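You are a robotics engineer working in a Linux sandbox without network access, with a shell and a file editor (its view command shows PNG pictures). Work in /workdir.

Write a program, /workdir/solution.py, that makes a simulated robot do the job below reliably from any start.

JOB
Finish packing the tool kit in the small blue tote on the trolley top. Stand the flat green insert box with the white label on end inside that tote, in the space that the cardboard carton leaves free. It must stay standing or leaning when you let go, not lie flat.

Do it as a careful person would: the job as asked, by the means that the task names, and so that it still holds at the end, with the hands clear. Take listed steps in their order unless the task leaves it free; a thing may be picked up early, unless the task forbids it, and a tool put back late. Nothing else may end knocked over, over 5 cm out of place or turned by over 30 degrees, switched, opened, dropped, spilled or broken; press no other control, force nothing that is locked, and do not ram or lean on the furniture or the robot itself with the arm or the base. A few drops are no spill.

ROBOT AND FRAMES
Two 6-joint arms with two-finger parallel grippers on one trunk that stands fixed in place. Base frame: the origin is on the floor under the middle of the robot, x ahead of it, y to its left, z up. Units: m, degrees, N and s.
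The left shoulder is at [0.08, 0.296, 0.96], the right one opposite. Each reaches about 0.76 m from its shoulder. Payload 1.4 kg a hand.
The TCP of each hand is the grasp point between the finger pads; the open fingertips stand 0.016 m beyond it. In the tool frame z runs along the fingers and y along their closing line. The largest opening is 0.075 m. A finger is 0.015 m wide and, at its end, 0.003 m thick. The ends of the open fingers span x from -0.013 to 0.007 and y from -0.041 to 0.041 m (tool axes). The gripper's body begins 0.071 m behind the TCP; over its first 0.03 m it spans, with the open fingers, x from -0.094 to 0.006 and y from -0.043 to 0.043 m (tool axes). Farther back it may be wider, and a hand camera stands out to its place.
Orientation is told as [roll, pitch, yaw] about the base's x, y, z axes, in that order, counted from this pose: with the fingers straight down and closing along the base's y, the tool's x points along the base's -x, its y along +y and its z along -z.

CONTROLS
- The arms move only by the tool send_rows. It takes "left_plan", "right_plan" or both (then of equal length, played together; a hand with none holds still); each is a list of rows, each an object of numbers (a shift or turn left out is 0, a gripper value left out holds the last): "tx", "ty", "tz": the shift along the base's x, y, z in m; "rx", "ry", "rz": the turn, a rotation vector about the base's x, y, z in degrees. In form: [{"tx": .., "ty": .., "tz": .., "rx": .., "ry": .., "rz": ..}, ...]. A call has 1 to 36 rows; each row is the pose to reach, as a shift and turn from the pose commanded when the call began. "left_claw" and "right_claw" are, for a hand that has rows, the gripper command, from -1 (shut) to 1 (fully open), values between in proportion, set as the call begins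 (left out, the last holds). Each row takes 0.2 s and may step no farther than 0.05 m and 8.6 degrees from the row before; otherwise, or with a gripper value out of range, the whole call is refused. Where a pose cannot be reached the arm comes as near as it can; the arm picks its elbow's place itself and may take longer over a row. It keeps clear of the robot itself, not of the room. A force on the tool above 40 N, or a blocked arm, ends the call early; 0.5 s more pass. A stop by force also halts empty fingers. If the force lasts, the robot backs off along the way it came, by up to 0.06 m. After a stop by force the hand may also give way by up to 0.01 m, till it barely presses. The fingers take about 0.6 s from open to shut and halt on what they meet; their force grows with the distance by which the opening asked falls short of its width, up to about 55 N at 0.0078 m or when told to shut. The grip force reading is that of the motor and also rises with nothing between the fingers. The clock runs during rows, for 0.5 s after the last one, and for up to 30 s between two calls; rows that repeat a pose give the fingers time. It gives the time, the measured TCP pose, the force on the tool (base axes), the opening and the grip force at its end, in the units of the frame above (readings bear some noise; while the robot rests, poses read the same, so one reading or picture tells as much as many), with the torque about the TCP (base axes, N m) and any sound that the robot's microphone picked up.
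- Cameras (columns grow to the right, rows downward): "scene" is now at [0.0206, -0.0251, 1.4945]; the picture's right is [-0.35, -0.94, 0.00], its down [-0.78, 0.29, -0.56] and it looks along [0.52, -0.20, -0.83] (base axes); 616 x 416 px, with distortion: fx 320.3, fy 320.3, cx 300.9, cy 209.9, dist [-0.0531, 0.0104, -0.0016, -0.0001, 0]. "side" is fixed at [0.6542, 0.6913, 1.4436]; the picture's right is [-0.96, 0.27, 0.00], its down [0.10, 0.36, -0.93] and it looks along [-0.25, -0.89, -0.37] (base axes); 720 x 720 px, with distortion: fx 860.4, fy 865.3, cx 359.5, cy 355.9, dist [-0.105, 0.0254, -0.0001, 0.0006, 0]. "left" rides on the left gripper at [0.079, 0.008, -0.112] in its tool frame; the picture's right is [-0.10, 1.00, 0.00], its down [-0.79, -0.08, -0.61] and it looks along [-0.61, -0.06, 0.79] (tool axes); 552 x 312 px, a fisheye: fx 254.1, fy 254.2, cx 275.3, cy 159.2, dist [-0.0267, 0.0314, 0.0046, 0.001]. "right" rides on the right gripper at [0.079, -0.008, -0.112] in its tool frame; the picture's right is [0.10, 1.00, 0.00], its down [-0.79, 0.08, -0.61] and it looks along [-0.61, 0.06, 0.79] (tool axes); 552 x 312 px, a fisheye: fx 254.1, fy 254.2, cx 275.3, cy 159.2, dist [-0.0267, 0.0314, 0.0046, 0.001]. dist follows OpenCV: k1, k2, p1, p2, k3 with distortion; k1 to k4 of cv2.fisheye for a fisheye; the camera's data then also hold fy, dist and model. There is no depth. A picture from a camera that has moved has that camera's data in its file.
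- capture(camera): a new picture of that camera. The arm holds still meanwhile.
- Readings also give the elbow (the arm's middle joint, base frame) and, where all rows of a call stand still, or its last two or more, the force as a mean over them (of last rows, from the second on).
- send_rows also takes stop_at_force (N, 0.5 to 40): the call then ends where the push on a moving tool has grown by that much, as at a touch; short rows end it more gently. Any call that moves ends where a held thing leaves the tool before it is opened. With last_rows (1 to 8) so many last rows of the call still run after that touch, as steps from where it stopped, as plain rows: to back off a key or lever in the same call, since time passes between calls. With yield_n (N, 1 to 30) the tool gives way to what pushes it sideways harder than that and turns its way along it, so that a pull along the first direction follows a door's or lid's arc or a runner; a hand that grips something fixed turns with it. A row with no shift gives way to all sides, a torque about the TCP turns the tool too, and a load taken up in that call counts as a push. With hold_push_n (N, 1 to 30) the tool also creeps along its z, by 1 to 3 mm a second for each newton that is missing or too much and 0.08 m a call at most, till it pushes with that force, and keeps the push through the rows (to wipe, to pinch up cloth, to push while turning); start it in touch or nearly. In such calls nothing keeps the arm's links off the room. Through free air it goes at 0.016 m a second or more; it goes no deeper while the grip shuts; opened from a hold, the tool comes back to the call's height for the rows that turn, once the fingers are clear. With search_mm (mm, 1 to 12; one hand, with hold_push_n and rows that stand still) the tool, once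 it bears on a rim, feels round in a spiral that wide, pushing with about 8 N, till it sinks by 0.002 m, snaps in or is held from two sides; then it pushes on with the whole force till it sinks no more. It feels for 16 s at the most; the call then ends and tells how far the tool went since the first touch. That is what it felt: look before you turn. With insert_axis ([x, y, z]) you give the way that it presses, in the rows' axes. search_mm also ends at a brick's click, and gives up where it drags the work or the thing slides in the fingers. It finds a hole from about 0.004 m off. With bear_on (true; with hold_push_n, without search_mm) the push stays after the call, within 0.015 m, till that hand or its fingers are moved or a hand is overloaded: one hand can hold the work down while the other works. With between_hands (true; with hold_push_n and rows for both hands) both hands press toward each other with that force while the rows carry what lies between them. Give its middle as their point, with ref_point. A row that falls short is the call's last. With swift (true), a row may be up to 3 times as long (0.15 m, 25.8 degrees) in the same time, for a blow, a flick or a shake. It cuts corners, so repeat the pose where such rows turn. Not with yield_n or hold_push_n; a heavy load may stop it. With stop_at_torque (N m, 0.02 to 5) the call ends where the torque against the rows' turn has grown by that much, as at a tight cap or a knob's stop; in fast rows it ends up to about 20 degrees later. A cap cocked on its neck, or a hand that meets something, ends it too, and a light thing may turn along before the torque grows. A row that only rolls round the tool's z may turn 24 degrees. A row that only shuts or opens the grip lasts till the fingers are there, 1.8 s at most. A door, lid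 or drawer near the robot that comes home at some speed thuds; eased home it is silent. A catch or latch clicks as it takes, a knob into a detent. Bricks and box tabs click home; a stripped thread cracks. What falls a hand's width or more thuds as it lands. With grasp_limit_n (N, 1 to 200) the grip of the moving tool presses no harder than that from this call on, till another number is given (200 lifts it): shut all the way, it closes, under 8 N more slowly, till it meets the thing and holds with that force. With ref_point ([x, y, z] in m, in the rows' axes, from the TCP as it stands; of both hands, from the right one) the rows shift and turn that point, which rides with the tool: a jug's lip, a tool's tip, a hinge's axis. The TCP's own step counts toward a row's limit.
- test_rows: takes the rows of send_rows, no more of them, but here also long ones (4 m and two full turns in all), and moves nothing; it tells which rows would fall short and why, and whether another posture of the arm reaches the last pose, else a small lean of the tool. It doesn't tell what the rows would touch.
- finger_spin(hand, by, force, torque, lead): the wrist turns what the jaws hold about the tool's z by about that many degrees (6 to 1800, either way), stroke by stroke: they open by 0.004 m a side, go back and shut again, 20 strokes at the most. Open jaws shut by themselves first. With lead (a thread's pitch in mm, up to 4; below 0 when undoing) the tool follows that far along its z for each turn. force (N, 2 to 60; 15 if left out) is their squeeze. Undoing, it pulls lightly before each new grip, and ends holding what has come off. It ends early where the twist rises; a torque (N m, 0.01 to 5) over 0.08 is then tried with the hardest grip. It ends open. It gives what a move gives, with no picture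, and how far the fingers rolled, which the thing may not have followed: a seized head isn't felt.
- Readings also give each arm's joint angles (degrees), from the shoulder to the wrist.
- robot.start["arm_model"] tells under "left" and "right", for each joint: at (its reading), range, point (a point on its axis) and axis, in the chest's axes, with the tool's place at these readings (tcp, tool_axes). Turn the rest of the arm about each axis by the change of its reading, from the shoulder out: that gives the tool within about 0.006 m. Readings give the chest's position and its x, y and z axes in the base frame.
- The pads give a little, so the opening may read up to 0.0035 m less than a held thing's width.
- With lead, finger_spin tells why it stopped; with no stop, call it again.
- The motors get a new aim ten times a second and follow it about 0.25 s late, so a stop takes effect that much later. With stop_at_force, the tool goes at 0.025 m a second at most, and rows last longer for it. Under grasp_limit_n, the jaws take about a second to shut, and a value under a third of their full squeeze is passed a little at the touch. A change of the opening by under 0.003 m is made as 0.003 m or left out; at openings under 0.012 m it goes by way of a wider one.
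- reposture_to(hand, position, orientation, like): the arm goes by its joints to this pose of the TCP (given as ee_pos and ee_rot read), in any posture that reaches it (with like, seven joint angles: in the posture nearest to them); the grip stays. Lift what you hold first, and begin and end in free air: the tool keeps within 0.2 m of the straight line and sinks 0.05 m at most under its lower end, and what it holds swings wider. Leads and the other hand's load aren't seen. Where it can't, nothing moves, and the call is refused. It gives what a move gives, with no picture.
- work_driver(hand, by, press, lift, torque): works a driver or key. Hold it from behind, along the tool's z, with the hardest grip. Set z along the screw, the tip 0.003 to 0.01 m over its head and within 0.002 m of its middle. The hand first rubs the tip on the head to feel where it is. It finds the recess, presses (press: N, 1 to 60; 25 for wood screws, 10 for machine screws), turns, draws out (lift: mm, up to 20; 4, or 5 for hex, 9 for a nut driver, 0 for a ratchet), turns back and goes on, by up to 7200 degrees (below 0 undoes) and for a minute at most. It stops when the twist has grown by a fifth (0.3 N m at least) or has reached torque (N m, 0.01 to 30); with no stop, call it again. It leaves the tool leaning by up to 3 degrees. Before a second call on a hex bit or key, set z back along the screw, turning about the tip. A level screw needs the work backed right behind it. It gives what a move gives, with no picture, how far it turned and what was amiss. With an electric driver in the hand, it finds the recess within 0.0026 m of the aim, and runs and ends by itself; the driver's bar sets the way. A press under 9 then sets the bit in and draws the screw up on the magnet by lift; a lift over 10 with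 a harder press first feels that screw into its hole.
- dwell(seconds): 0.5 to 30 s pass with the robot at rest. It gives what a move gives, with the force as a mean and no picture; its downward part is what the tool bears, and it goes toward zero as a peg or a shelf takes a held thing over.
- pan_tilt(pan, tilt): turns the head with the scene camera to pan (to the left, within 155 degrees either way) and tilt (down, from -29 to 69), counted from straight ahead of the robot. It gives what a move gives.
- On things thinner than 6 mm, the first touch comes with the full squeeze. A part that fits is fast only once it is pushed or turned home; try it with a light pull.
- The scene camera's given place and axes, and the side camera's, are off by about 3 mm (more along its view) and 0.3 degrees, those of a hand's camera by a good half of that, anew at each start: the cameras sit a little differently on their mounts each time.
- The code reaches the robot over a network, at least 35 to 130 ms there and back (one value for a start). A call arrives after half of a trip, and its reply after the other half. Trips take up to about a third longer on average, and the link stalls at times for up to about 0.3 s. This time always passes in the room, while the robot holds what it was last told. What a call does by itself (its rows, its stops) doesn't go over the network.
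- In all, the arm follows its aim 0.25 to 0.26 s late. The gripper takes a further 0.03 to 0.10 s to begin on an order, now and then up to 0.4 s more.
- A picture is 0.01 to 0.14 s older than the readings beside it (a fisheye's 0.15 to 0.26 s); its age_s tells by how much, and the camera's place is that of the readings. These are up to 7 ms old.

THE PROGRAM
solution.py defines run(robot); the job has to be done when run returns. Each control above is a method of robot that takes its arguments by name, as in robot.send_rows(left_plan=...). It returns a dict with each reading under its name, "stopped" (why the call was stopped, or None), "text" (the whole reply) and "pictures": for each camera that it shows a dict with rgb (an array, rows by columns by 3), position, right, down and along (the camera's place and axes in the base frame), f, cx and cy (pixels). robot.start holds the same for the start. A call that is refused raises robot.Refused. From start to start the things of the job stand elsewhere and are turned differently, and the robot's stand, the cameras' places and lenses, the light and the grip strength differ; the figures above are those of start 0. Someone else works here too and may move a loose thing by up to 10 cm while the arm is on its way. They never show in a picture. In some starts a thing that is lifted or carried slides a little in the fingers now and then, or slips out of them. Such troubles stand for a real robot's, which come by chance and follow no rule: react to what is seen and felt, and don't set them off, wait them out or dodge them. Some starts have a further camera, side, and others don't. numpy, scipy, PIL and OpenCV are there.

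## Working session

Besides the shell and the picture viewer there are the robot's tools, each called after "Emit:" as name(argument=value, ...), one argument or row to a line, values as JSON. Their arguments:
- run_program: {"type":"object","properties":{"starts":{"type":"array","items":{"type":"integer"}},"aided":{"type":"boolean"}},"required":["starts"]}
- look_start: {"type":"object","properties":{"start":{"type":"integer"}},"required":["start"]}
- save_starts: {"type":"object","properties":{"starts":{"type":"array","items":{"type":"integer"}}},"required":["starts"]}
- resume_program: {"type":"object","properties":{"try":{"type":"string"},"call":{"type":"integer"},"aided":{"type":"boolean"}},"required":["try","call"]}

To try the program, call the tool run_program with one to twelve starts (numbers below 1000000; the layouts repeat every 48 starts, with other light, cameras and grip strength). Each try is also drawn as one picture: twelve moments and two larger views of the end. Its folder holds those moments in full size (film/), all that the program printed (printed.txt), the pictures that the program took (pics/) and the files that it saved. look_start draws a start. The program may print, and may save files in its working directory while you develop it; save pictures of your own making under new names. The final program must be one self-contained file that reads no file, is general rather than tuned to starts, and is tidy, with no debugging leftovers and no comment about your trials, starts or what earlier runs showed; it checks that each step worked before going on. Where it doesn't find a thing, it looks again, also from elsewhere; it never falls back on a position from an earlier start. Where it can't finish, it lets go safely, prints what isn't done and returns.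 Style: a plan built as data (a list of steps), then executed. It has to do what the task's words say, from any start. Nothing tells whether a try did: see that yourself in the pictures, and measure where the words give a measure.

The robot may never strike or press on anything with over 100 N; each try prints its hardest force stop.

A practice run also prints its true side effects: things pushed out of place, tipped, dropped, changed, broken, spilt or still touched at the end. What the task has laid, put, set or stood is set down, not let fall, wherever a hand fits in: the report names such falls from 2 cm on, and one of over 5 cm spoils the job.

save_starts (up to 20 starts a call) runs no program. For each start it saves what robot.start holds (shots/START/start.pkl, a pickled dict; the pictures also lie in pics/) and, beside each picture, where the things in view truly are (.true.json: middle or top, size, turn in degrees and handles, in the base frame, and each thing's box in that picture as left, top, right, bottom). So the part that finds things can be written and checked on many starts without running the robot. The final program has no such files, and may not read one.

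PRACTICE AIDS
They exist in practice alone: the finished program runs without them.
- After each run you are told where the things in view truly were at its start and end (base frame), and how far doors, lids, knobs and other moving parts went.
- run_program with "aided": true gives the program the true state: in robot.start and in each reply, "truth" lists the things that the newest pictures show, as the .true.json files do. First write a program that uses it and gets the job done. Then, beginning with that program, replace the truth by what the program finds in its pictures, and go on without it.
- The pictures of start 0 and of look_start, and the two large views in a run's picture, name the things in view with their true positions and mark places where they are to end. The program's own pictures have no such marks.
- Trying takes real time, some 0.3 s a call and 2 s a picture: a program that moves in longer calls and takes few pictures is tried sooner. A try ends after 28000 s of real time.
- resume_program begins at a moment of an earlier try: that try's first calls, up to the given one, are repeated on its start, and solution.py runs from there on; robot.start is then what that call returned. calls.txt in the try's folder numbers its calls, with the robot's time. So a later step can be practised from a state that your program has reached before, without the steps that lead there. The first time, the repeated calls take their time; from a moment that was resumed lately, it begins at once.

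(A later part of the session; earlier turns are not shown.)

```bash
cd /workdir && cat src/d_plan.py
```

```text
# ------------------------------------------------------- choosing the moves

GRIP_OPENING = 0.062
RELEASE_OPENING = 0.054
DRAG_OPENING = 0.014
END_GRIP = 0.031
LOOK_FROM = 0.05
FINGERTIPS = shift(z=TIP)
FOOT = shift(-BOX[0] / 2, 0, -BOX[2] / 2)
WALLS = (0, 90, 180, 270)

# A move takes the box at a pose with a grip (the tool's pose in the box's frame) to a goal on the top.
Move = namedtuple("Move", "kind box grip opening goal")
# A stand leans the box on one wall of the tote, coming from a pose above it.
Stand = namedtuple("Stand", "wall above final leeway")


def grip_on_box(end=0.0, along=0.0, tilt=0.0, twist=0.0, roll=0.0, opening=GRIP_OPENING, height=0.001):
    """Tool poses in the box's frame, with the lowest fingertip at height over the top.

    end turns the whole about the box's upright, along moves the fingers away
    from the middle and tilt points them toward the hand's camera.
    """
    attitude = turn("z", twist) @ turn("x", roll) @ turn("y", 180 + np.asarray(tilt)) @ shift(z=-TIP)
    lowest = place(attitude, hand_balls(opening)[:4, :3])[..., 2].min(-1)
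    return turn("z", end) @ shift(along, 0, height - BOX[2] / 2 - lowest) @ attitude


def backed_off(pose, distance):
    """The tool drawn up from the top and a little toward its camera, which then sees the whole box."""
    way = pose[..., :3, 0] * (0.4, 0.4, 0) + (0, 0, 1)
    way *= distance / norm(way, axis=-1, keepdims=True)
    return shift(*np.moveaxis(way, -1, 0)) @ pose


def squared(grip):
    """The grip once the fingers have shut and turned the box into line with them."""
    x, y = grip[:2, 1] * np.sign(grip[1, 1])
    return shift(grip[0, 3]) @ turn("z", np.degrees(np.arctan2(x, y))) @ shift(*-grip[:2, 3]) @ grip


def approach_leeway(room, poses, opening):
    """The leeway at tool poses and on the way to them; none where the like has been tried twice in vain."""
    leeway = np.minimum(room.leeway(poses, opening), room.leeway(backed_off(poses, LOOK_FROM), opening))
    tries = sum(norm((poses - pose) * (1, 1, 1, 12), axis=(-2, -1)) < 0.5 for pose in room.tried)
    return np.where(tries < 2, leeway, 0)


def within_reach(goal, planned, pivot):
    """The goal, turned about a frame on the tool toward the planned attitude as far as the reach asks."""
    spin = difference(planned, goal) * (0, 0, 0, 1, 1, 1)
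    poses = np.array([nudged(goal @ pivot, spin * share) for share in (0, 0.4, 0.7, 1)]) @ inv(pivot)
    return poses[np.argmax(np.minimum(solve_arm(poses)[1], 0.006))]


def low_way(room, start, goal, grip):
    """The stops of a way that keeps the held box near the top, or None."""
    shifted = nudged(start, difference(goal, start) * (1, 1, 1, 0, 0, 0))
    for stops in ([goal], [shifted, goal]):
        poses = np.concatenate([between(a, b, 20) for a, b in zip([start] + stops, stops)])
        joints, ease = solve_arm(poses)
        gaps = room.clearance(joints, BOX[1], grip)
        if (ease[1:].min() > 0 and np.abs(np.diff(joints, axis=0)).max() < 25
                and gaps.min() > min(0.008, gaps[0] - 0.002)):
            return stops
    return None


def leaning_box(tote, wall, along, lean, foot_to_wall):
    """Poses of the box with its back to a wall of the tote and its top leaning that way."""
    depth = np.where(wall % 180 == 0, *TOTE_INSIDE) / 2
    foot = tote @ turn("z", wall) @ shift(depth - foot_to_wall, along, TOTE_FLOOR - TOP)
    return foot @ turn("y", lean - 90) @ inv(FOOT)


def resting_boxes(room, wall):
    """The poses in which the box stands on end beside the carton, leaning on this wall."""
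    along, lean = grid(np.arange(-0.08, 0.081, 0.004), (8, 14, 20, 26))
    boxes = leaning_box(room.tote, wall, along, lean, BOX[0] * np.sin(np.radians(lean)))
    return boxes[room.box_gap(boxes) > -0.004]


def choose_stand(room, grip, walls=WALLS, least=0.005):
    """Where a box in this grip is best stood, with the pose above it to start from, or None.

    It is let go past its tipping point, so that it sinks against the wall, and
    with its foot near enough to the wall not to slide away.
    """
    wall, along, lean, foot_to_wall = grid(walls, np.arange(-0.05, 0.051, 0.005),
                                           (15.5, 17, 18.5), (0.031, 0.034))
    boxes = leaning_box(room.tote, wall, along, lean, foot_to_wall)
    length = place(inv(room.tote), boxes[:, :3, 3])[:, 0]
    beside = np.maximum(room.carton[0] - length, length - room.carton[1]) - BOX[1] / 2
    leeway = np.minimum(room.leeway(boxes @ grip, RELEASE_OPENING), beside / 2)
    merit = np.minimum(leeway, 0.009) + 0.05 * beside - 0.001 * np.abs(lean - 17) - 0.8 * foot_to_wall
    for k in [k for k in np.argsort(-merit) if leeway[k] > least][:4]:
        facing = room.tote @ turn("z", wall[k])
        facing[:3, 3] = (boxes[k] @ grip)[:3, 3]
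        back, raised, swung = grid((0.015, 0.03, 0.045), (0, 7, 14), (0, -10, 10))
        starts = (facing @ shift(-back, 0, TOTE[2] + 0.02) @ turn("z", swung) @ turn("y", -raised)
                  @ inv(facing) @ boxes[k])
        ways = np.array([between(start, boxes[k], 12) for start in starts])
        gaps = np.minimum(room.leeway(ways @ grip, BOX[1]), room.box_gap(ways) + 0.012)
        ease = np.minimum(gaps, np.linspace(0.02, 0.01, 12)) - np.linspace(0.02, 0.01, 12)
        best = np.argmax(ease.min(1) - 0.02 * back - 1e-4 * (raised + np.abs(swung)))
        if gaps[best].min() > least:
            return Stand(wall[k], starts[best], boxes[k], min(gaps[best].min(), leeway[k]))
    return None


def upright_grips(room):
    """Grips near either end from which the box can be stood in the tote with reach to spare."""
    tilts, leeway = np.arange(10, 26, 3), 0
    for farther, weight in ((0, 2), (0.018, 1)):
        there = room._replace(tote=shift(farther) @ room.tote)
        stands = [choose_stand(there, grip_on_box(0, END_GRIP, tilt), least=0.002) for tilt in tilts]
        leeway += weight * np.array([min(stand.leeway, 0.008) if stand else 0 for stand in stands])
    if leeway.max() <= 0:
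        raise Trouble("no wall of the tote can be reached")
    end, tilt = grid((0, 180), tilts[leeway >= 0.9 * leeway.max()])
    return grip_on_box(end, END_GRIP, tilt)[np.argsort(np.abs(tilt - 19))]


def carrying_grips():
    """Grips for setting the box down elsewhere, the surest first."""
    end, along, tilt, twist, roll = grid((0, 180), (0, -0.018, -0.033, 0.018, 0.033), np.arange(-40, 21, 10),
                                         (0, -10, 10, -20, 20), (0, -6, 6))
    cost = 150 * np.abs(along) + 0.1 * np.abs(tilt + 10) + 0.4 * np.abs(twist) + 1.2 * np.abs(roll)
    return grip_on_box(end, along, tilt, twist, roll)[np.argsort(cost)]


def lies_free(room, poses, gap):
    """Whether boxes at these poses lie well on the top and by a gap away from all else."""
    on_top = np.array([min(map(room.on_top, corners)) for corners in place(poses, cuboid(BOX)[:4])])
    return (on_top > 0.025) & (room.box_gap(poses) > gap)


def resting_places(room, box, grips):
    """Free places on the top where one of the grips is easy, the best and nearest first."""
    x, y, yaw = grid(np.arange(0.32, 0.58, 0.025), np.arange(-0.42, 0.0, 0.025), np.arange(0, 360, 15))
    places = shift(x, y, TOP + BOX[2] / 2) @ turn("z", yaw)
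    places = places[lies_free(room, places, 0.035)]
    leeway = np.max([approach_leeway(room, places @ grip, GRIP_OPENING) for grip in grips], axis=0)
    cost = (-np.minimum(leeway, 0.032) + 0.03 * norm(places[:, :3, 3] - box[:3, 3], axis=1)
            - 0.003 * places[:, :3, 0] @ box[:3, 0])
    return places[[k for k in np.argsort(cost) if leeway[k] > 0.02]]


def choose_carry(room, box, final_grips):
    """A grip and a place to set the box down where a final grip is easy, or None."""
    places, grips = resting_places(room, box, final_grips), carrying_grips()
    here = approach_leeway(room, box @ grips, GRIP_OPENING)
    for wanted in (0.018, 0.009):
        for grip in grips[here > wanted][:40]:
            fits = approach_leeway(room, places @ squared(grip), GRIP_OPENING) > 0.015
            if fits.any():
                return Move("carry", box, grip, GRIP_OPENING, places[fits][0])
    return None


def dragging_grips(way, hooked):
    """Fingertip poses, with their costs, that move the box along a way told in its own frame.

    Hooked fingers reach down behind the box. The others bear on its lid, which
    asks for less reach but counts on friction.
    """
    spots = (0.012, 0.018, 0.024) if hooked else (0, -0.018, 0.018, -0.034, 0.034)
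    end, spot, tilt, roll = grid(np.arange(0, 360, 15), spots, np.arange(-45, 1, 9),
                                 (0, -12, 12, -24, 24, -40, 40, -55, 55))
    cost = 0.2 * np.abs(spot) + 2e-4 * np.abs(roll) + 1e-4 * np.abs(tilt + 16)
    if not hooked:
        return shift(spot) @ grip_on_box(end, 0, tilt, 0, roll, DRAG_OPENING, BOX[2] + 0.004), cost
    side = np.argmax(np.abs(way) / BOX[:2])
    behind = np.outer(-way, BOX[side] / 2 / abs(way[side]) + spot)
    grips = shift(*behind) @ grip_on_box(end, 0, tilt, 0, roll, DRAG_OPENING, 0.003)
    clear = outside(place(grips, hand_balls(DRAG_OPENING)[:, :3]), BOX / 2).min(-1) > 0.003
    clear &= abs(way[side]) > 0.8
    return grips[clear], (cost + 0.006 * np.abs(grips[:, side, 1]))[clear]


def choose_drag(room, box):
    """Fingertips on the box and a place to drag it to where it is easier to take, or None."""
    way, stroke = grid(np.radians(np.arange(0, 360, 22.5)), (0.04, 0.07, 0.10))
    goals = shift(stroke * np.cos(way), stroke * np.sin(way)) @ box
    gaps = room.box_gap(np.array([between(box, goal, 5) for goal in goals])).min(1)
    free = (gaps > min(room.box_gap(box), 0.015) - 0.002) & lies_free(room, goals, 0.015)
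    later = carrying_grips()[:250]
    now, *merit = (min(approach_leeway(room, pose @ later, GRIP_OPENING).max(), 0.028)
                   for pose in [box, *goals[free]])
    ranked = [goals[free][k] for k in np.argsort(0.05 * stroke[free] - merit) if merit[k] > now + 0.004]
    for hooked, goal in product((True, False), ranked):
        way = (goal - box)[:3, 3] @ box[:3, :2]
        grips, cost = dragging_grips(way / norm(way), hooked)
        leeway = approach_leeway(room, box @ grips, DRAG_OPENING)
        grips, cost, leeway = (part[leeway > 0.004] for part in (grips, cost, leeway))
        leeway = np.minimum(leeway, room.leeway(between(box, goal, 5)[1:, None] @ grips, DRAG_OPENING).min(0))
        if np.any(leeway > 0.004):
            best = np.argmax(np.where(leeway > 0.004, np.minimum(leeway, 0.02) - cost, -np.inf))
            return Move("hook" if hooked else "drag", box, grips[best], DRAG_OPENING, goal)
    return None


def choose_move(room, box):
    """Stand the box in the tote if it lies right for that, else bring it to lie better."""
    grips = upright_grips(room)
    leeway = approach_leeway(room, box @ grips, GRIP_OPENING)
    if leeway.max() > 0.012:
        grip = grips[np.argmax(np.minimum(leeway, 0.018))]
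        end_for_end = turn("z", 0 if grip[0, 3] > 0 else 180)
        return Move("stand", box @ end_for_end, end_for_end @ grip, GRIP_OPENING, None)
    move = choose_carry(room, box, grips) or choose_drag(room, box)
    if move is None:
        raise Trouble("the box lies out of reach")
    return move
```

```bash
cd /workdir && cat src/e_steps.py
```

```text
# --------------------------------------------------------------- the steps

PARK = np.array([-6.0, -28, 85, 75, 90, 0])
HEAD_VIEWS = [(-15, 48), (-32, 44), (5, 52)]
LOOKOUTS = np.array([(-22, 18, 85, 10, 62, -105), (0, 20, 65, 40, 90, -95)])
GRIP_FORCE = 20
GOOD_FIT = 0.6

# How far a pose may be from where it is expected (three shifts, three turns).
IN_SIGHT = (0.02, 0.02, 0.008, 4, 4, 10)
SEEN_AGAIN = (0.006, 0.006, 0.006, 1.5, 1.5, 3)
IN_THE_FINGERS = (0.012, 0.002, 0.008, 2, 15, 4)
HALF_HIDDEN = (0.012, 0.002, 0.004, 0.05, 0.05, 0.05)
READING_ERROR = (0.012, 0.012, 0.012, 5, 5, 5)


class Job:
    """What is known of the work place, and the steps that act on it.

    seen is the box's pose as the hand's camera finds it, grip the tool's pose
    in the box's frame and way_out the pose from which the hand entered the tote.
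    """

    def __init__(self, robot):
        self.robot, self.hand = robot, Hand(robot)
        self.room = self.label_up = self.move = None
        self.seen = self.face = self.grip = self.stand = self.way_out = None
        self.holding = self.done = False
        self.tried = []

    # Looking round

    def park(self):
        hand = self.hand
        if self.room is None and hand.pose[2, 3] < TOP + 0.1:
            hand.glide(shift(-0.02, 0, TOP + 0.1 - hand.pose[2, 3]) @ hand.pose, 0.03)
        hand.travel(self.room, PARK)

    def head_views(self):
        """Pictures of the top from the head, each of which renews the room."""
        for pan, tilt in HEAD_VIEWS:
            self.robot.pan_tilt(pan=pan, tilt=tilt)
            picture = self.hand.look("scene")
            top, tote = find_top(picture), find_tote(picture)
            carton = tote is not None and find_carton(picture, tote)
            if top is not None and carton:
                self.room = Room(top, tote, carton, find_clutter(picture, top), self.tried)
                yield picture

    def hand_views(self):
        """Pictures from the hand of what the tote hides from the head."""
        x, y, _ = self.room.tote[:3, 3] - BASE
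        for joints in LOOKOUTS + (np.degrees(np.arctan2(y, x)), 0, 0, 0, 0, 0):
            self.hand.travel(self.room, joints, right_claw=1)
            picture = self.hand.look("right")
            tote, share = fit_tote(picture, self.room.tote, READING_ERROR, 30)
            note('lookout', share, difference(tote, self.room.tote))
            yield seen_from(picture, tote @ inv(self.room.tote)) if share > 0.5 else picture

    def choose_from(self, picture):
        """Choose the next move if the picture shows the box on the top; tells whether it does."""
        found = find_box(picture, self.room)
        if found:
            box, self.label_up = found
            self.move = choose_move(self.room, box)
            note('MOVE', self.move.kind, self.label_up, self.move.box[:2, 3], heading(self.move.box), self.move.grip[:3, 3], self.move.grip[:3, 2], self.move.goal is not None and self.move.goal[:2, 3])
        return bool(found)

    def survey(self):
        """See that the box stands in the tote, or else find it and choose the next move."""
        for picture in self.head_views():
            if self.stand is not None:
                self.done = shows_box(picture, resting_boxes(self.room, self.stand.wall))
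            if self.done or self.choose_from(picture):
                return
        if self.room is None:
            raise Trouble("the tote with its carton is not to be seen")
        if not any(self.choose_from(picture) for picture in self.hand_views()):
            raise Trouble("the box is not to be seen lying on the top")

    # Reaching for the box

    def go_over(self):
        pose = self.move.box @ self.move.grip
        self.tried.append(pose)
        joints, _ = solve_arm(backed_off(pose, LOOK_FROM))
        self.hand.travel(self.room, joints, right_claw=claw(self.move.opening))

    def sight(self):
        """Find the box with the hand's camera and remember the look of its face."""
        picture, box = self.hand.look("right"), self.move.box
        x, y, _ = box[:3, 3]
        guesses = [box]
        for height in (TOP, TOP - 0.01, TOP + 0.01):
            for guess in match_box(picture, height, (x - 0.1, x + 0.1, y - 0.1, y + 0.1), self.label_up, 0.4):
                guesses.append(guess if guess[:3, 0] @ box[:3, 0] > 0 else guess @ turn("z", 180))
        fits = [fit_box(picture, guess, self.label_up, IN_SIGHT, 10) for guess in guesses]
        self.seen, share = max(fits, key=lambda fit: fit[1] - 0.01 * norm(difference(fit[0], box)[3:5]))
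        note('sight', share, difference(self.seen, box))
        if share < GOOD_FIT or not small(difference(self.seen, box), 0.03, 15):
            raise Trouble("the box is not where it was")
        self.face = Face(self.label_up, face_view(picture, self.seen, self.label_up))

    def approach(self, distance, tolerance):
        """Bring the fingers to a distance from their place on the box."""
        goal = backed_off(self.seen @ self.move.grip, distance)
        self.hand.settle(within_reach(goal, self.move.box @ self.move.grip, FINGERTIPS), tolerance)

    def close_in(self, distance, tolerance):
        """Approach the box and see it again from there."""
        self.approach(distance, tolerance)
        seen, fit = track_face(self.hand.look("right"), self.face, [self.seen], SEEN_AGAIN)
        note('miss', fit, (inv(seen) @ self.hand.pose @ FINGERTIPS - self.move.grip @ FINGERTIPS)[:3, 3], difference(seen, self.move.box))
        if fit < GOOD_FIT or norm((seen - self.seen)[:3, 3]) > 0.015:
            raise Trouble("the box is not where it was")
        self.seen, self.grip = seen, inv(seen) @ self.hand.pose

    def straddle(self):
        for _ in range(3):
            self.close_in(0, 0.0015)
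            miss = np.abs(((self.grip - self.move.grip) @ FINGERTIPS)[:3, 3])
            if np.all(miss < (0.004, 0.004, 0.002)):
                return
        if np.any(miss > (0.008, 0.008, 0.005)):
            raise Trouble("the fingers do not get to the box")

    def drag(self):
        hand, move = self.hand, self.move
        self.approach(0, 0.002)
        if move.kind == "drag":
            hand.glide(shift(z=-0.011) @ hand.pose, 0.004)
        note('pressed', hand.pose[:3, 3], hand.reading['right_ft_force'])
        hand.glide(shift(*(move.goal - move.box)[:2, 3], -0.003) @ hand.pose, 0.008)

    # Holding the box

    @property
    def held_box(self):
        return self.hand.pose @ inv(self.grip)

    def holds(self):
        return self.holding and abs(self.hand.opening - BOX[1]) < 0.005

    def check_hold(self):
        if not self.holds():
            raise Trouble("the box is not in the fingers")

    def grasp(self):
        self.hand.jaws(0, grasp_limit_n=GRIP_FORCE)
        self.holding, self.grip = True, squared(self.grip)
        self.check_hold()
        self.tried.clear()

    def lift(self):
        """Raise the box a little, and away from whatever it lies near."""
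        ways = shift(*grid((0, -0.008, 0.008), (0, -0.008, 0.008)), 0.021)
        leeway = np.minimum(self.room.leeway(ways @ self.hand.pose, BOX[1]),
                            self.room.box_gap(ways @ self.held_box))
        self.hand.settle(ways[np.argmax(np.minimum(leeway, 0.015))] @ self.hand.pose, 0.008, 0.01)
        self.check_hold()

    def measure_grip(self):
        """See how the box sits in the fingers, where it may have slid; returns the picture."""
        self.check_hold()
        picture = self.hand.look("right")
        near, before = seen_from(picture, self.hand.pose), inv(self.grip)
        if np.isfinite(face_view(near, before, self.label_up)).mean() > 0.7:
            held, fit = track_face(near, self.face, turn("y", (0, -15, 15, -30, 30)) @ before, IN_THE_FINGERS)
        else:
            held, fit = track_face(near, self.face, [before], HALF_HIDDEN)
        note('held', fit, difference(held, before), inv(held)[:3, 3], np.isfinite(face_view(near, held, self.label_up)).mean())
        if fit < GOOD_FIT:
            raise Trouble("the box has turned in the fingers")
        # The plain underside tells the pose too coarsely for small changes.
        if self.label_up or not small(difference(held, before), 0.006, 7):
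            self.grip = inv(held)
        return picture

    def check_grip(self):
        """Make sure that the fingers still have a good hold, and remember how that looks."""
        near = seen_from(self.measure_grip(), self.hand.pose)
        self.face = Face(self.label_up, face_view(near, inv(self.grip), self.label_up))
        along, _, up = (self.grip @ FINGERTIPS)[:3, 3]
        if up > 0.002 or along > BOX[0] / 2 - 0.003:
            raise Trouble("the box has slid to the fingertips")

    def let_go(self, opening):
        self.hand.jaws(opening)
        self.holding = False

    def back_off(self):
        self.hand.glide(backed_off(self.hand.pose, LOOK_FROM))

    # Laying the box on the top

    def choose_place(self):
        """Choose where to lay the held box for a new grip."""
        places = resting_places(self.room, self.move.box, upright_grips(self.room))
        fitting = places[approach_leeway(self.room, places @ squared(self.move.grip), GRIP_OPENING) > 0.012]
        self.move = self.move._replace(goal=fitting[0] if len(fitting) else self.move.box)

    def laid(self, height):
        """The tool's pose with the box as flat as may be and its lowest corner at height over its goal."""
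        goal, held = self.move.goal, inv(self.grip)
        pose = within_reach(goal @ self.grip, goal @ squared(self.move.grip), held)
        top = TOP + (self.seen - self.move.box)[2, 3]
        return shift(z=top + height - lowest_corner(pose @ held)) @ pose

    def carry(self):
        """Bring the box just over its goal, keeping it low where the way is free."""
        over = self.laid(0.018)
        stops = low_way(self.room, self.hand.pose, over, self.grip)
        note('low way', stops and len(stops))
        if stops is None:
            self.hand.travel(self.room, solve_arm(over)[0], self.grip)
        for pose in stops or []:
            self.hand.glide(pose)
            self.check_hold()

    def set_down(self):
        self.hand.settle(self.laid(0.012), 0.003)
        self.hand.glide(shift(z=-0.015) @ self.hand.pose, 0.005)
        self.hand.ease_off()

    def sink(self):
        """Lower the box where it is until it bears on something."""
        self.hand.glide(shift(z=TOP - lowest_corner(self.held_box)) @ self.hand.pose, 0.005, stop_at_force=20)
        self.hand.ease_off()

    # Standing the box in the tote

    def plan_stand(self, walls, least):
        stand = choose_stand(self.room, self.grip, walls, least)
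        if stand is None:
            raise Trouble("the box cannot be stood from this grip")
        self.stand = stand
        note('stand', stand.wall, stand.leeway, (inv(self.room.tote) @ stand.final @ FOOT)[:2, 3], np.degrees(np.arccos((inv(self.room.tote) @ stand.final)[2, 2])))

    def tip_upright(self):
        self.plan_stand(WALLS, 0.003)
        self.hand.travel(self.room, solve_arm(self.stand.above @ self.grip)[0], self.grip)
        self.way_out = self.hand.pose

    def check_tote(self):
        """Make sure that the tote has stayed, and keep clear of wherever the carton is now."""
        picture = self.hand.look("scene")
        tote, share = fit_tote(picture, self.room.tote, ON_THE_TOP, 5)
        note('check tote', share, difference(tote, self.room.tote))
        if share < 0.35:
            raise Trouble("the tote is not where it was")
        carton = self.room.carton + (find_carton(picture, tote) or ())
        self.room = self.room._replace(carton=(min(carton), max(carton)))

    def lower(self, share):
        """Lower the box part of the way, then see where the tote truly is from the hand."""
        self.plan_stand([self.stand.wall], 0)
        box = nudged(self.stand.above, share * difference(self.stand.final, self.stand.above))
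        self.hand.settle(box @ self.grip, 0.006, 0.01)
        tote, fit = fit_tote(self.measure_grip(), self.room.tote, READING_ERROR, 45)
        note('tote', fit, difference(tote, self.room.tote))
        if fit > GOOD_FIT:
            self.room = self.room._replace(tote=tote)

    def touch_down(self):
        """Set the foot on the floor; where it strays on the way down, aim off and do it again."""
        self.plan_stand([self.stand.wall], 0)
        aim = foot = self.stand.final @ FOOT
        grip = inv(FOOT) @ self.grip
        for _ in range(3):
            self.hand.settle(shift(z=0.008) @ aim @ grip, 0.003, 0.01)
            self.hand.glide(shift(z=-0.001) @ aim @ grip, 0.005)
            self.hand.ease_off()
            self.check_hold()
            miss = difference(self.held_box @ FOOT, foot)
            note('foot miss', miss)
            stray = miss * (1, 1, 0, 1, 1, 1)
            if small(stray, 0.007, 3):
                break
            aim = nudged(aim, -0.7 * stray)
        if abs(miss[2]) > 0.012 or not small(stray, 0.012, 5):
            raise Trouble("the foot does not get to its place")
        note('down', (inv(self.room.tote) @ self.held_box @ FOOT)[:3, 3], np.degrees(np.arccos((inv(self.room.tote) @ self.held_box)[2, 2]))); self.hand.look("right")

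    def draw_back(self):
        self.hand.glide(self.hand.pose @ shift(z=-0.035), 0.008)

    def rise(self):
        """Leave the tote the way the hand came in."""
        self.hand.glide(self.way_out, 0.01)
        self.way_out = None


# --------------------------------------------------------------- the plans

MOST_MOVES = 20

Step = namedtuple("Step", "title action arguments", defaults=[()])

BACK_OFF = Step("back off", Job.back_off)
OPEN = Step("open the fingers", Job.let_go, [RELEASE_OPENING])
RISE = Step("rise out of the tote", Job.rise)

LOOKING = [Step("move the arm out of the view", Job.park),
           Step("find the box and a move for it", Job.survey)]

REACHING = [Step("go over the box", Job.go_over),
            Step("find it with the hand's camera", Job.sight),
            Step("close in on it", Job.close_in, [0.022, 0.004])]

DRAGGING = [Step("drag the box nearer", Job.drag),
            BACK_OFF]

PICKING = [Step("bring the fingers round it", Job.straddle),
           Step("grasp the box", Job.grasp),
           Step("lift it", Job.lift)]

LAYING = [Step("carry the box to a free place", Job.carry),
          Step("set it down", Job.set_down),
          Step("let go", Job.let_go, [GRIP_OPENING]),
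          BACK_OFF]

STANDING = [Step("check the grip", Job.check_grip),
            Step("tip it upright over the tote", Job.tip_upright),
            Step("check the grip again", Job.check_grip),
            Step("check the tote", Job.check_tote),
            Step("dip its foot into the tote", Job.lower, [0.35]),
            Step("lower it further", Job.lower, [0.6]),
            Step("set its foot on the floor", Job.touch_down),
            Step("let it lean on the wall", Job.let_go, [RELEASE_OPENING]),
            Step("draw the fingers back", Job.draw_back),
            RISE]

LETTING_GO = [Step("lower the box where it is", Job.sink),
              OPEN,
              BACK_OFF]

PLANS = {"hook": REACHING + DRAGGING,
         "drag": REACHING + DRAGGING,
         "carry": REACHING + PICKING + LAYING,
         "stand": REACHING + PICKING + STANDING}


def recovery_plan(job):
    """The steps that free the hand after a trouble, with the box set down first if it is held."""
    rise = [] if job.way_out is None else [RISE]
    if job.holds():
        return rise + [Step("choose a free place", Job.choose_place)] + LAYING
    return ([OPEN] if job.holding else []) + (rise or [BACK_OFF])


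def execute(job, plan):
    """Run the steps up to the first that fails; tells whether all worked."""
    for title, action, arguments in plan:
        try:
            action(job, *arguments)
            note('STEP', title, job)
        except (Trouble, job.robot.Refused) as trouble:
            print(f"Trouble: could not {title}: {trouble}")
            note('', job.hand.look("scene") is None, job.hand.look("right") is None)
            return False
    return True


def recover(job):
    if not any(execute(job, recovery_plan(job)) for _ in range(3)) and job.holding:
        execute(job, LETTING_GO)


def run(robot):
    job, moves = Job(robot), 0
    while any(execute(job, LOOKING) for _ in range(2)) and not job.done and moves < MOST_MOVES:
        moves += 1
        if not execute(job, PLANS[job.move.kind]):
            recover(job)
    if job.done:
        print("The job is done: the insert box stands on end in the tote.")
    else:
        print("Not done: the insert box is not seen standing in the tote.")
```

```bash
cd /workdir && ls runs | tail -20 && cat runs/024_start23/printed.txt | cut -c1-220 | head -120; cat src/z_dev.py; cat t11.py; cat t3.py; cat t24.py
```

```text
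022_start159
022_start160
022_start162
022_start163
022_start194
022_start203
022_start209
023_start20
023_start21
023_start22
023_start23
023_start24
023_start25
023_start26
023_start27
023_start28
023_start29
023_start30
023_start31
024_start23
hook STOP STOP !close_in_on_it:_ STOP hook carry stand The job is done


# ---- development wrapper
import pickle
def heading(pose): return np.degrees(np.arctan2(pose[1, 0], pose[0, 0]))
LOG=[]; SEEN=[0]; LINES=[]
real_print=print
def print(*a): LINES.append(' '.join(str(x) for x in a))
class Spy:
    def __init__(s,r): s.r=r; s.start=r.start; s.Refused=r.Refused
    def __getattr__(s,n):
        f=getattr(s.r,n)
        def g(**kw):
            o=f(**kw); LOG.append((n,kw,o))
            if o.get('stopped'): print('   STOP',len(LOG),o['stopped'])
            if n=='capture':
                out=[]
                for t in o.get('truth',[]):
                    if t['name']=='carbide insert box': out.append(('box',t['centre'],t['yaw'],t['tilt'],t['foot_top_z']))
                    if t['name']=='small parts tote': out.append(('tote',t['centre'][:2],t['yaw']))
                if out and out!=SEEN[0]: print('      [%d %s]'%(len(LOG),kw['camera']),*out)
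                SEEN[0]=out
            return o
        return g
def note(*a):
    if a[0]=='STEP':
        h=a[2].hand; l=h.reading
        print('%d %s: t'%(len(LOG),a[1]),l['t'],l['right_ee_pos'],l['right_ee_rot'],'F',l['right_ft_force'],'w',l['right_gripper_width'],l['right_grasp_force'],'q',h.joints)
    else: print('  ',len(LOG),*[round(float(x),3) if isinstance(x,(float,np.floating)) else x for x in a])
real_run=run
def run(robot):
    np.set_printoptions(precision=4,suppress=True,linewidth=200)
    robot=Spy(robot)
    try: real_run(robot)
    finally:
        pickle.dump((robot.start,LOG),open('log.pkl','wb')); open('notes.txt','w').write('\n'.join(LINES)+'\n')
        real_print(' '.join(l.split()[2]+('' if l.split()[3]=='True' else '(down)') if 'MOVE' in l else '!'+l.split('could not ')[1][:16].replace(' ','_') if 'Trouble' in l else 'SLIP' if 'left the tool' in l else 'STOP' if 'STOP' in l else l[:15] for l in LINES if any(w in l for w in ('STOP','Trouble','MOVE','done')))[:400])
from t3 import *
rng=np.random.default_rng(int(sys.argv[1])); from collections import Counter
C=Counter()
for i in range(int(sys.argv[2])):
    tx,ty=rng.choice([.5,.55,.6]),rng.choice([-.031,-.081]); room=mkroom(tx,ty)
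    while True:
        box=shift(rng.uniform(.36,.77),rng.uniform(-.5,-.12),TOP+BOX[2]/2)@turn('z',rng.uniform(0,180))
        if min(room.on_top(c) for c in place(box,cuboid(BOX))[:4])>0.0 and room.box_gap(box)>0.002 and np.abs(place(np.linalg.inv(room.tote),box[None,:3,3])[0,0])>0.1: break
    b0=box; out=[]; t0=time.time()
    for k in range(5):
        try: m=choose_move(room,box)
        except Trouble as e: out.append('FAIL'); break
        out.append(m.kind)
        if m.kind=='stand': break
        box=m.goal
    C[' '.join(out)]+=1
    if out[-1]!='stand' or len(out)>3 or 'drag' in out: print(tx,ty,b0[:2,3],'%.0f'%heading(b0),'gap %.3f'%room.box_gap(b0),out,'%.1fs'%(time.time()-t0))
print(C)
from lg import *
def mkroom(tx,ty,dx=0,dy=0):
    top=np.float32([[tx-.205,ty-.422],[tx+.5,ty-.422],[tx+.5,ty+.5],[tx-.205,ty+.5]])
    return Room(top,shift(tx+dx,ty+dy,TOP)@turn('z',90),(-0.095,-0.015),[(shift(tx+.3,ty-.119,TOP),(0.06,0.115,0.05))])
def desc(m):
    g=m.grip; return f'{m.kind} tilt {tiltof(g):.0f} at {g[:3,3].round(3)}'+('' if m.goal is None else f' -> {m.goal[:2,3]} {heading(m.goal):.0f}')
if __name__=='__main__':
  for n in range(20):
    T=dev.truth(n); room=mkroom(*T['small parts tote']['centre'][:2]); b=T['carbide insert box']
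    box=shift(*b['centre'][:2],TOP+BOX[2]/2)@turn('z',b['yaw']); out=[]
    for k in range(4):
        t0=time.time(); m=choose_move(room,box); out.append(desc(m)+' %.1fs |'%(time.time()-t0))
        if m.kind=='stand': break
        box=m.goal
    p=dev.load(n)['pictures']['scene']; cl=find_clutter(p,find_top(p))
    print(n,room.tote[:2,3],b['centre'][:2],b['yaw'],*out); print('       ',[(c[:2,3].round(2),h[:2].round(2)) for c,h in cl])
from lg import *
import glob,os,re,collections
def trace(run):
    L=Log(run); txt=open(f'runs/{run}/notes.txt').read().splitlines()
    steps=[(int(l.split()[0]),l.split(':')[0].split(' ',1)[1]) for l in txt if re.match(r'\d+ .*: t ',l)]
    cmd=np.array(L.start['right_ee_pos'],float); out=[]
    for n,(nm,kw,o) in enumerate(L.L,1):
        if nm=='send_rows':
            st=next((s for k,s in steps if k>=n),None)
            r=kw['right_plan'][-1]; cmd=cmd+np.array([r['tx'],r['ty'],r['tz']])
            if o['stopped'] or 'short' in o['text']: cmd=np.array(o['right_ee_pos'],float)
            out.append((n,st,cmd-o['right_ee_pos'],np.array(o['right_ft_force']),np.array(o['right_ee_pos'])))
    return out
if __name__=='__main__':
    if len(sys.argv)>1:
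        for n,st,d,F,p in trace(sys.argv[1]): print(n,str(st)[:22].ljust(22),'cmd-meas',np.round(d*1e3),'F',F,'p',p)
    else:
        for run in sorted(glob.glob('runs/01[89]_*')):
            run=os.path.basename(run); T=trace(run)
            print(run.ljust(14),' '.join('%.0f/%.0f'%(1e3*d[2],F[2]) for n,st,d,F,p in T if st=='grasp the box'),'| foot',' '.join('%.0f/%.0f'%(1e3*a[2][2],a[3][2]) for a,b in zip(T,T[1:]) if b[1]=='let it lean on the wall'),'| maxF %.0f'%max(np.linalg.norm(t[3]) for t in T))
```

```bash
cd /workdir && cat runs/024_start23/notes.txt | cut -c1-260 | head -60; python t24.py 024_start23 | head -40; cat lg.py
```

```text
2 move the arm out of the view: t 4.5 [0.2765, -0.3219, 1.1837] [-0.1, -48.0, -5.7] F [2.0, 2.5, -0.1] w 0.0749 0.1 q [ -5.8 -28.   84.9  75.2  90.   -0.1]
      [4 scene] ('box', [0.693, -0.316, 0.906], 60.0, 0, [0.9, 0.913]) ('tote', [0.6, -0.031], -90.0)
   4 MOVE hook True [ 0.696  -0.3168] 60.845 [-0.0205 -0.0337  0.0154] [ 0.52   -0.5878 -0.6197] [ 0.6253 -0.2461]
4 find the box and a move for it: t 4.5 [0.2765, -0.3219, 1.1837] [-0.1, -48.0, -5.7] F [2.0, 2.5, -0.1] w 0.0749 0.1 q [ -5.8 -28.   84.9  75.2  90.   -0.1]
5 go over the box: t 13.8 [0.7038, -0.339, 0.9724] [46.2, -27.6, -54.8] F [-10.1, 1.5, -1.5] w 0.0136 0.0 q [-10.2  56.2  39.5  34.1  73.3  40.5]
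   6 sight 0.906 [ 0.0047 -0.008   0.015   2.8407  1.2438  1.0995]
6 find it with the hand's camera: t 13.8 [0.7038, -0.339, 0.9724] [46.2, -27.6, -54.8] F [-10.1, 1.5, -1.5] w 0.0136 0.0 q [-10.2  56.2  39.5  34.1  73.3  40.5]
   STOP 9 stopped in row 2 (right hand): the force on the tool passed its limit at 40 N (the readings are from after the stop); the commanded pose is now the measured one
   STOP 12 stopped in row 2 (right hand): the force on the tool passed its limit at 40 N (the readings are from after the stop); the commanded pose is now the measured one
Trouble: could not close in on it: stopped in row 2 (right hand): the force on the tool passed its limit at 40 N (the readings are from after the stop); the commanded pose is now the measured one
      [13 scene] ('box', [0.687, -0.313, 0.906], 54.0, 0, [0.9, 0.913]) ('tote', [0.6, -0.031], -90.0)
   14  False False
   STOP 15 stopped in row 3 (right hand): the force on the tool passed its limit at 40 N (the readings are from after the stop); the commanded pose is now the measured one
15 back off: t 21.5 [0.6999, -0.3508, 0.9434] [42.3, -23.2, -53.0] F [-1.4, -0.7, -0.9] w 0.0136 0.1 q [-11.6  65.   26.2  44.6  71.8  39.8]
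16 move the arm out of the view: t 28.4 [0.2806, -0.3207, 1.1972] [0.8, -49.6, -5.3] F [-0.6, 0.4, -6.0] w 0.0136 0.1 q [ -6.5 -26.6  81.4  75.7  88.2  -0.8]
      [18 scene] ('box', [0.684, -0.309, 0.906], 51.0, 0, [0.9, 0.913]) ('tote', [0.6, -0.031], -90.0)
   18 MOVE hook True [ 0.6861 -0.31  ] 49.842 [ 0.0053 -0.0335  0.0154] [ 0.52   -0.5878 -0.6197] [ 0.6214 -0.2832]
18 find the box and a move for it: t 28.4 [0.2806, -0.3207, 1.1972] [0.8, -49.6, -5.3] F [-0.6, 0.4, -6.0] w 0.0136 0.1 q [ -6.5 -26.6  81.4  75.7  88.2  -0.8]
19 go over the box: t 35.2 [0.7055, -0.3165, 0.9706] [45.6, -27.1, -64.9] F [-11.2, 1.9, -2.8] w 0.0136 0.1 q [-5.8 51.1 49.2 28.4 84.6 50.1]
   20 sight 1.0 [ 0.0029 -0.003   0.0147  0.6537 -3.2194  2.579 ]
20 find it with the hand's camera: t 35.2 [0.7055, -0.3165, 0.9706] [45.6, -27.1, -64.9] F [-11.2, 1.9, -2.8] w 0.0136 0.1 q [-5.8 51.1 49.2 28.4 84.6 50.1]
   24 miss 0.993 [0.0092 0.0055 0.0174] [-0.001  -0.0072  0.0144  0.2695 -3.1953  2.4852]
24 close in on it: t 38.1 [0.7143, -0.3231, 0.9553] [49.7, -27.4, -64.4] F [-9.2, 1.7, -1.7] w 0.0136 0.0 q [-7.3 51.8 54.  19.8 80.5 49.1]
   26 pressed [ 0.7144 -0.3337  0.9393] [0.4, 0.4, 2.2]
27 drag the box nearer: t 42.5 [0.6566, -0.3103, 0.9356] [50.9, -28.4, -64.6] F [7.1, -1.6, 1.8] w 0.0136 0.1 q [-6.7 36.9 85.6  1.8 80.9 49. ]
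28 back off: t 43.8 [0.6414, -0.2952, 0.9624] [47.9, -27.1, -63.0] F [-6.5, 0.2, -2.8] w 0.0136 0.1 q [-5.  32.8 83.8 10.5 82.3 49.7]
29 move the arm out of the view: t 48.2 [0.2814, -0.3194, 1.1953] [1.2, -49.2, -6.1] F [0.4, 2.1, 0.2] w 0.0136 0.0 q [ -5.8 -26.5  81.5  75.7  89.1   0.3]
      [31 scene] ('box', [0.634, -0.284, 0.906], 42.0, 0, [0.9, 0.913]) ('tote', [0.6, -0.031], -90.0)
   31 MOVE carry True [ 0.6364 -0.2849] 41.799 [-0.0101  0.0018  0.0113] [ 0.633  -0.1116 -0.766 ] [ 0.47  -0.245]
31 find the box and a move for it: t 48.2 [0.2814, -0.3194, 1.1953] [1.2, -49.2, -6.1] F [0.4, 2.1, 0.2] w 0.0136 0.0 q [ -5.8 -26.5  81.5  75.7  89.1   0.3]
32 go over the box: t 54.3 [0.6104, -0.3023, 0.9688] [-0.9, -39.5, 31.5] F [-10.0, 1.3, -3.0] w 0.0623 0.0 q [ -4.4  42.1  54.8  48.9  68.9 -29. ]
   33 sight 1.0 [ 0.0074  0.0047  0.0136  0.6945 -4.0649  1.4897]
33 find it with the hand's camera: t 54.3 [0.6104, -0.3023, 0.9688] [-0.9, -39.5, 31.5] F [-10.0, 1.3, -3.0] w 0.0623 0.0 q [ -4.4  42.1  54.8  48.9  68.9 -29. ]
   35 miss 0.934 [-0.0032 -0.0024  0.0268] [ 0.005   0.0052  0.0119  0.6187 -4.2286  1.5797]
35 close in on it: t 55.7 [0.6294, -0.2898, 0.9556] [-2.3, -43.9, 35.1] F [-6.0, -0.9, 0.3] w 0.0623 0.1 q [ -3.7  43.1  58.1  40.6  66.3 -29.5]
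   37 miss 0.929 [ 0.0005 -0.0002  0.0003] [ 0.0054  0.0061  0.0122  0.2718 -4.9773  1.5154]
37 bring the fingers round it: t 56.9 [0.6328, -0.2845, 0.9295] [-2.5, -44.2, 35.4] F [0.4, -1.9, 2.0] w 0.0623 0.0 q [ -3.2  43.8  63.1  34.5  66.4 -29.2]
38 grasp the box: t 60.3 [0.6348, -0.285, 0.9287] [-3.1, -44.8, 35.8] F [3.5, -0.5, 4.2] w 0.0403 15.9 q [ -3.2  43.7  63.7  33.2  66.4 -29.2]
41 lift it: t 63.8 [0.6355, -0.2844, 0.9446] [-2.7, -44.4, 35.6] F [9.5, -0.8, 1.3] w 0.0399 16.3 q [ -3.1  44.1  59.2  37.8  66.4 -29.1]
   41 low way 1
42 carry the box to a free place: t 67.3 [0.4705, -0.2564, 0.9554] [0.4, -40.6, 74.3] F [8.4, -1.6, 0.8] w 0.0399 15.5 q [ -4.2  24.4  83.2  63.3  50.3 -75.5]
45 set it down: t 70.8 [0.4684, -0.252, 0.9296] [-0.1, -40.4, 75.4] F [6.0, -2.8, 0.9] w 0.0399 15.8 q [ -3.5  24.4  89.   57.1  50.5 -75.4]
46 let go: t 72.3 [0.468, -0.252, 0.9293] [0.0, -40.4, 75.3] F [0.2, -0.4, -0.9] w 0.0619 0.0 q [ -3.5  24.5  89.   57.1  50.5 -75.4]
47 back off: t 73.7 [0.4642, -0.265, 0.9711] [1.2, -39.9, 74.4] F [-1.2, 1.5, -1.4] w 0.0619 0.1 q [ -5.3  24.2  79.6  69.2  50.5 -77.7]
48 move the arm out of the view: t 77.7 [0.2807, -0.3227, 1.1929] [-1.7, -48.7, -4.1] F [0.7, -0.3, 0.1] w 0.0619 0.2 q [ -4.9 -26.5  82.   75.8  91.   -0.6]
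      [50 scene] ('box', [0.465, -0.253, 0.906], 78.0, 0, [0.9, 0.913]) ('tote', [0.6, -0.031], -90.0)
   50 MOVE stand True [ 0.4694 -0.2537] -101.186 [ 0.0346 -0.      0.0121] [-0.225   0.     -0.9744] False
50 find the box and a move for it: t 77.7 [0.2807, -0.3227, 1.1929] [-1.7, -48.7, -4.1] F [0.7, -0.3, 0.1] w 0.0619 0.2 q [ -4.9 -26.5  82.   75.8  91.   -0.6]
51 go over the box: t 84.5 [0.461, -0.2716, 0.9641] [-0.2, 12.8, -101.1] F [-5.8, 0.9, -1.6] w 0.0619 0.0 q [-7.4 26.1 79.1 74.1 77.2 93.8]
   52 sight 1.0 [-0.0017 -0.0007  0.0027  1.2265 -1.9562 -0.3803]
52 find it with the hand's camera: t 84.5 [0.461, -0.2716, 0.9641] [-0.2, 12.8, -101.1] F [-5.8, 0.9, -1.6] w 0.0619 0.0 q [-7.4 26.1 79.1 74.1 77.2 93.8]
   54 miss 0.989 [-0.0094  0.0024  0.0167] [-0.0032 -0.0019  0.0038  1.1988 -1.7871 -0.2379]
54 close in on it: t 85.8 [0.4628, -0.2815, 0.9385] [0.9, 14.6, -101.8] F [2.9, -0.8, 1.0] w 0.0619 0.3 q [-9.4 26.2 85.5 66.8 75.4 92.7]
   60 miss 0.987 [-0.0021  0.0026  0.0018] [-0.0043 -0.0033  0.0036  1.157  -2.1651 -0.203 ]
60 bring the fingers round it: t 90.2 [0.4606, -0.2897, 0.9232] [2.2, 14.8, -100.9] F [6.5, -1.2, 4.7] w 0.0619 0.1 q [-10.8  25.8  89.6  62.3  75.2  90.7]
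61 grasp the box: t 93.6 [0.4608, -0.2911, 0.9226] [2.1, 14.6, -101.0] F [2.3, 0.7, 2.3] w 0.0395 16.2 q [-10.9  25.9  89.5  62.3  75.4  90.7]
63 lift it: t 95.8 [0.4595, -0.2931, 0.941] [1.3, 13.6, -101.3] F [1.9, -0.4, -2.1] w 0.0395 15.7 q [-10.8  25.8  85.2  67.6  76.4  90.8]
      [64 right] ('box', [0.466, -0.257, 0.923], 79.0, 1, [0.916, 0.931]) ('tote', [0.6, -0.031], -90.0)
   64 held 0.987 [ 0.0018 -0.0007 -0.0001 -0.2409  0.4103 -1.1704] [0.0342 0.0002 0.0137] 0.986
64 check the grip: t 95.8 [0.4595, -0.2931, 0.941] [1.3, 13.6, -101.3] F [1.9, -0.4, -2.1] w 0.0395 15.7 q [-10.8  25.8  85.2  67.6  76.4  90.8]
1 move the arm out of th cmd-meas [-0. -0.  3.] F [-0.2  0.4 -2.8] p [ 0.289  -0.2995  0.9968]
2 move the arm out of th cmd-meas [ 0. -1.  3.] F [ 2.   2.5 -0.1] p [ 0.2765 -0.3219  1.1837]
5 go over the box        cmd-meas [ 2.  0. -1.] F [-10.1   1.5  -1.5] p [ 0.7038 -0.339   0.9724]
7 back off               cmd-meas [ -3.  -1. -12.] F [-7.4  0.7  0.2] p [ 0.7207 -0.3511  0.9662]
8 back off               cmd-meas [ -8.  -0. -31.] F [-0.3 -0.2  2.5] p [ 0.7218 -0.354   0.9747]
9 back off               cmd-meas [0. 0. 0.] F [12.1 -3.3 -2.4] p [ 0.712  -0.3501  0.9437]
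10 back off               cmd-meas [ -2.   4. -21.] F [13.7 -3.5  2.1] p [ 0.7183 -0.3563  0.9652]
11 back off               cmd-meas [ -5.   4. -42.] F [-9.7  3.1 -1.6] p [ 0.7208 -0.3567  1.0025]
12 back off               cmd-meas [0. 0. 0.] F [ 5.6 -1.9 -2.3] p [ 0.7112 -0.3542  0.9557]
15 back off               cmd-meas [0. 0. 0.] F [-1.4 -0.7 -0.9] p [ 0.6999 -0.3508  0.9434]
16 move the arm out of th cmd-meas [ -4.  -2. -14.] F [-0.6  0.4 -6. ] p [ 0.2806 -0.3207  1.1972]
19 go over the box        cmd-meas [ -1.   2. -15.] F [-11.2   1.9  -2.8] p [ 0.7055 -0.3165  0.9706]
21 close in on it         cmd-meas [ -3.  -1. -23.] F [ 0.3 -0.6  2.6] p [ 0.7161 -0.3192  0.9664]
22 close in on it         cmd-meas [ -2.  -1. -18.] F [ 3.5 -0.2  1.5] p [ 0.7143 -0.3232  0.9536]
23 close in on it         cmd-meas [ -2.  -1. -15.] F [-9.2  1.7 -1.7] p [ 0.7143 -0.3231  0.9553]
25 drag the box nearer    cmd-meas [ -2.  -2. -21.] F [ 4.  -0.3  1.9] p [ 0.7145 -0.3322  0.9436]
26 drag the box nearer    cmd-meas [ -3.  -2. -22.] F [0.4 0.4 2.2] p [ 0.7144 -0.3337  0.9393]
27 drag the box nearer    cmd-meas [-10.   2. -21.] F [ 7.1 -1.6  1.8] p [ 0.6566 -0.3103  0.9356]
28 back off               cmd-meas [-2.  2. -1.] F [-6.5  0.2 -2.8] p [ 0.6414 -0.2952  0.9624]
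29 move the arm out of th cmd-meas [ -6.  -2. -13.] F [0.4 2.1 0.2] p [ 0.2814 -0.3194  1.1953]
32 go over the box        cmd-meas [ -1.   2. -16.] F [-10.    1.3  -3. ] p [ 0.6104 -0.3023  0.9688]
34 close in on it         cmd-meas [ -1.   3. -20.] F [-6.  -0.9  0.3] p [ 0.6294 -0.2898  0.9556]
36 bring the fingers roun cmd-meas [ -2.   2. -20.] F [ 0.4 -1.9  2. ] p [ 0.6328 -0.2845  0.9295]
38 grasp the box          cmd-meas [ -4.   2. -20.] F [ 3.5 -0.5  4.2] p [ 0.6348 -0.285   0.9287]
39 lift it                cmd-meas [ -1.   1. -13.] F [-12.2   1.1  -3. ] p [ 0.6312 -0.2842  0.943 ]
40 lift it                cmd-meas [ 0.  1. -4.] F [-1.4 -0.5 -0.9] p [ 0.6341 -0.2841  0.9409]
41 lift it                cmd-meas [-1. -0.  1.] F [ 9.5 -0.8  1.3] p [ 0.6355 -0.2844  0.9446]
42 carry the box to a fre cmd-meas [-4.  2. -6.] F [ 8.4 -1.6  0.8] p [ 0.4705 -0.2564  0.9554]
43 set it down            cmd-meas [-2.  2. -9.] F [ 1.2 -1.6 -0.5] p [ 0.4658 -0.2542  0.9451]
44 set it down            cmd-meas [ -2.   1. -11.] F [ 4.3 -1.8  0.2] p [ 0.468  -0.2537  0.9446]
45 set it down            cmd-meas [ -3.  -0. -11.] F [ 6.  -2.8  0.9] p [ 0.4684 -0.252   0.9296]
46 let go                 cmd-meas [ -2.  -0. -11.] F [ 0.2 -0.4 -0.9] p [ 0.468  -0.252   0.9293]
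47 back off               cmd-meas [-2. -2. -5.] F [-1.2  1.5 -1.4] p [ 0.4642 -0.265   0.9711]
48 move the arm out of th cmd-meas [ -6.  -2. -14.] F [ 0.7 -0.3  0.1] p [ 0.2807 -0.3227  1.1929]
51 go over the box        cmd-meas [ -1.   0. -13.] F [-5.8  0.9 -1.6] p [ 0.461  -0.2716  0.9641]
53 close in on it         cmd-meas [ -2.   1. -11.] F [ 2.9 -0.8  1. ] p [ 0.4628 -0.2815  0.9385]
55 bring the fingers roun cmd-meas [ -3.  -0. -14.] F [ 6.  -1.9  4.2] p [ 0.4606 -0.2887  0.9242]
56 bring the fingers roun cmd-meas [ -5.  -2. -16.] F [1.2 1.  0.3] p [ 0.4603 -0.2886  0.9237]
57 bring the fingers roun cmd-meas [ -6.  -3. -18.] F [-0.9  0.   1.9] p [ 0.4601 -0.2883  0.9231]
58 bring the fingers roun cmd-meas [ -7.  -3. -19.] F [ 2.9 -0.9  3.3] p [ 0.4606 -0.2896  0.9233]
exec(''.join(open('/workdir/src/'+f).read() for f in ('a_head.py','b_vision.py','c_arm.py','d_plan.py')))
import pickle,dev,time,sys
np.set_printoptions(precision=4,suppress=True,linewidth=200)
class Log:
    def __init__(s,run): s.start,s.L=pickle.load(open(f'/workdir/runs/{run}/log.pkl','rb'))
    def pic(s,n):
        nm,kw,o=s.L[n-1]; return o['pictures'][kw['camera']]
    def hand(s,n):
        class R: start=s.start
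        h=Hand(R)
        for nm,kw,o in s.L[:n]:
            if 'right_ee_pos' in o: h.reading=o
        return h
    def true(s,n,name='carbide insert box'):
        for t in s.L[n-1][2].get('truth',[]):
            if t['name']==name: return t
    def caps(s,cam): return [i+1 for i,(nm,kw,o) in enumerate(s.L) if nm=='capture' and kw['camera']==cam]
def wire(corners,pose):
    V=place(pose,corners); return [(V[a],V[b]) for a,b in [(0,1),(1,2),(2,3),(3,0),(4,5),(5,6),(6,7),(7,4),(0,4),(1,5),(2,6),(3,7)]]
def tiltof(g): return np.degrees(np.arctan2(-g[0,2],-g[2,2]))
def tile(ims,cols,out):
    h=max(i.shape[0] for i in ims); w=max(i.shape[1] for i in ims); rows=(len(ims)+cols-1)//cols
    M=np.zeros((rows*h,cols*w,3),np.uint8)
    for k,i in enumerate(ims): M[k//cols*h:k//cols*h+i.shape[0],k%cols*w:k%cols*w+i.shape[1]]=i
    cv2.imwrite(out,M)
```

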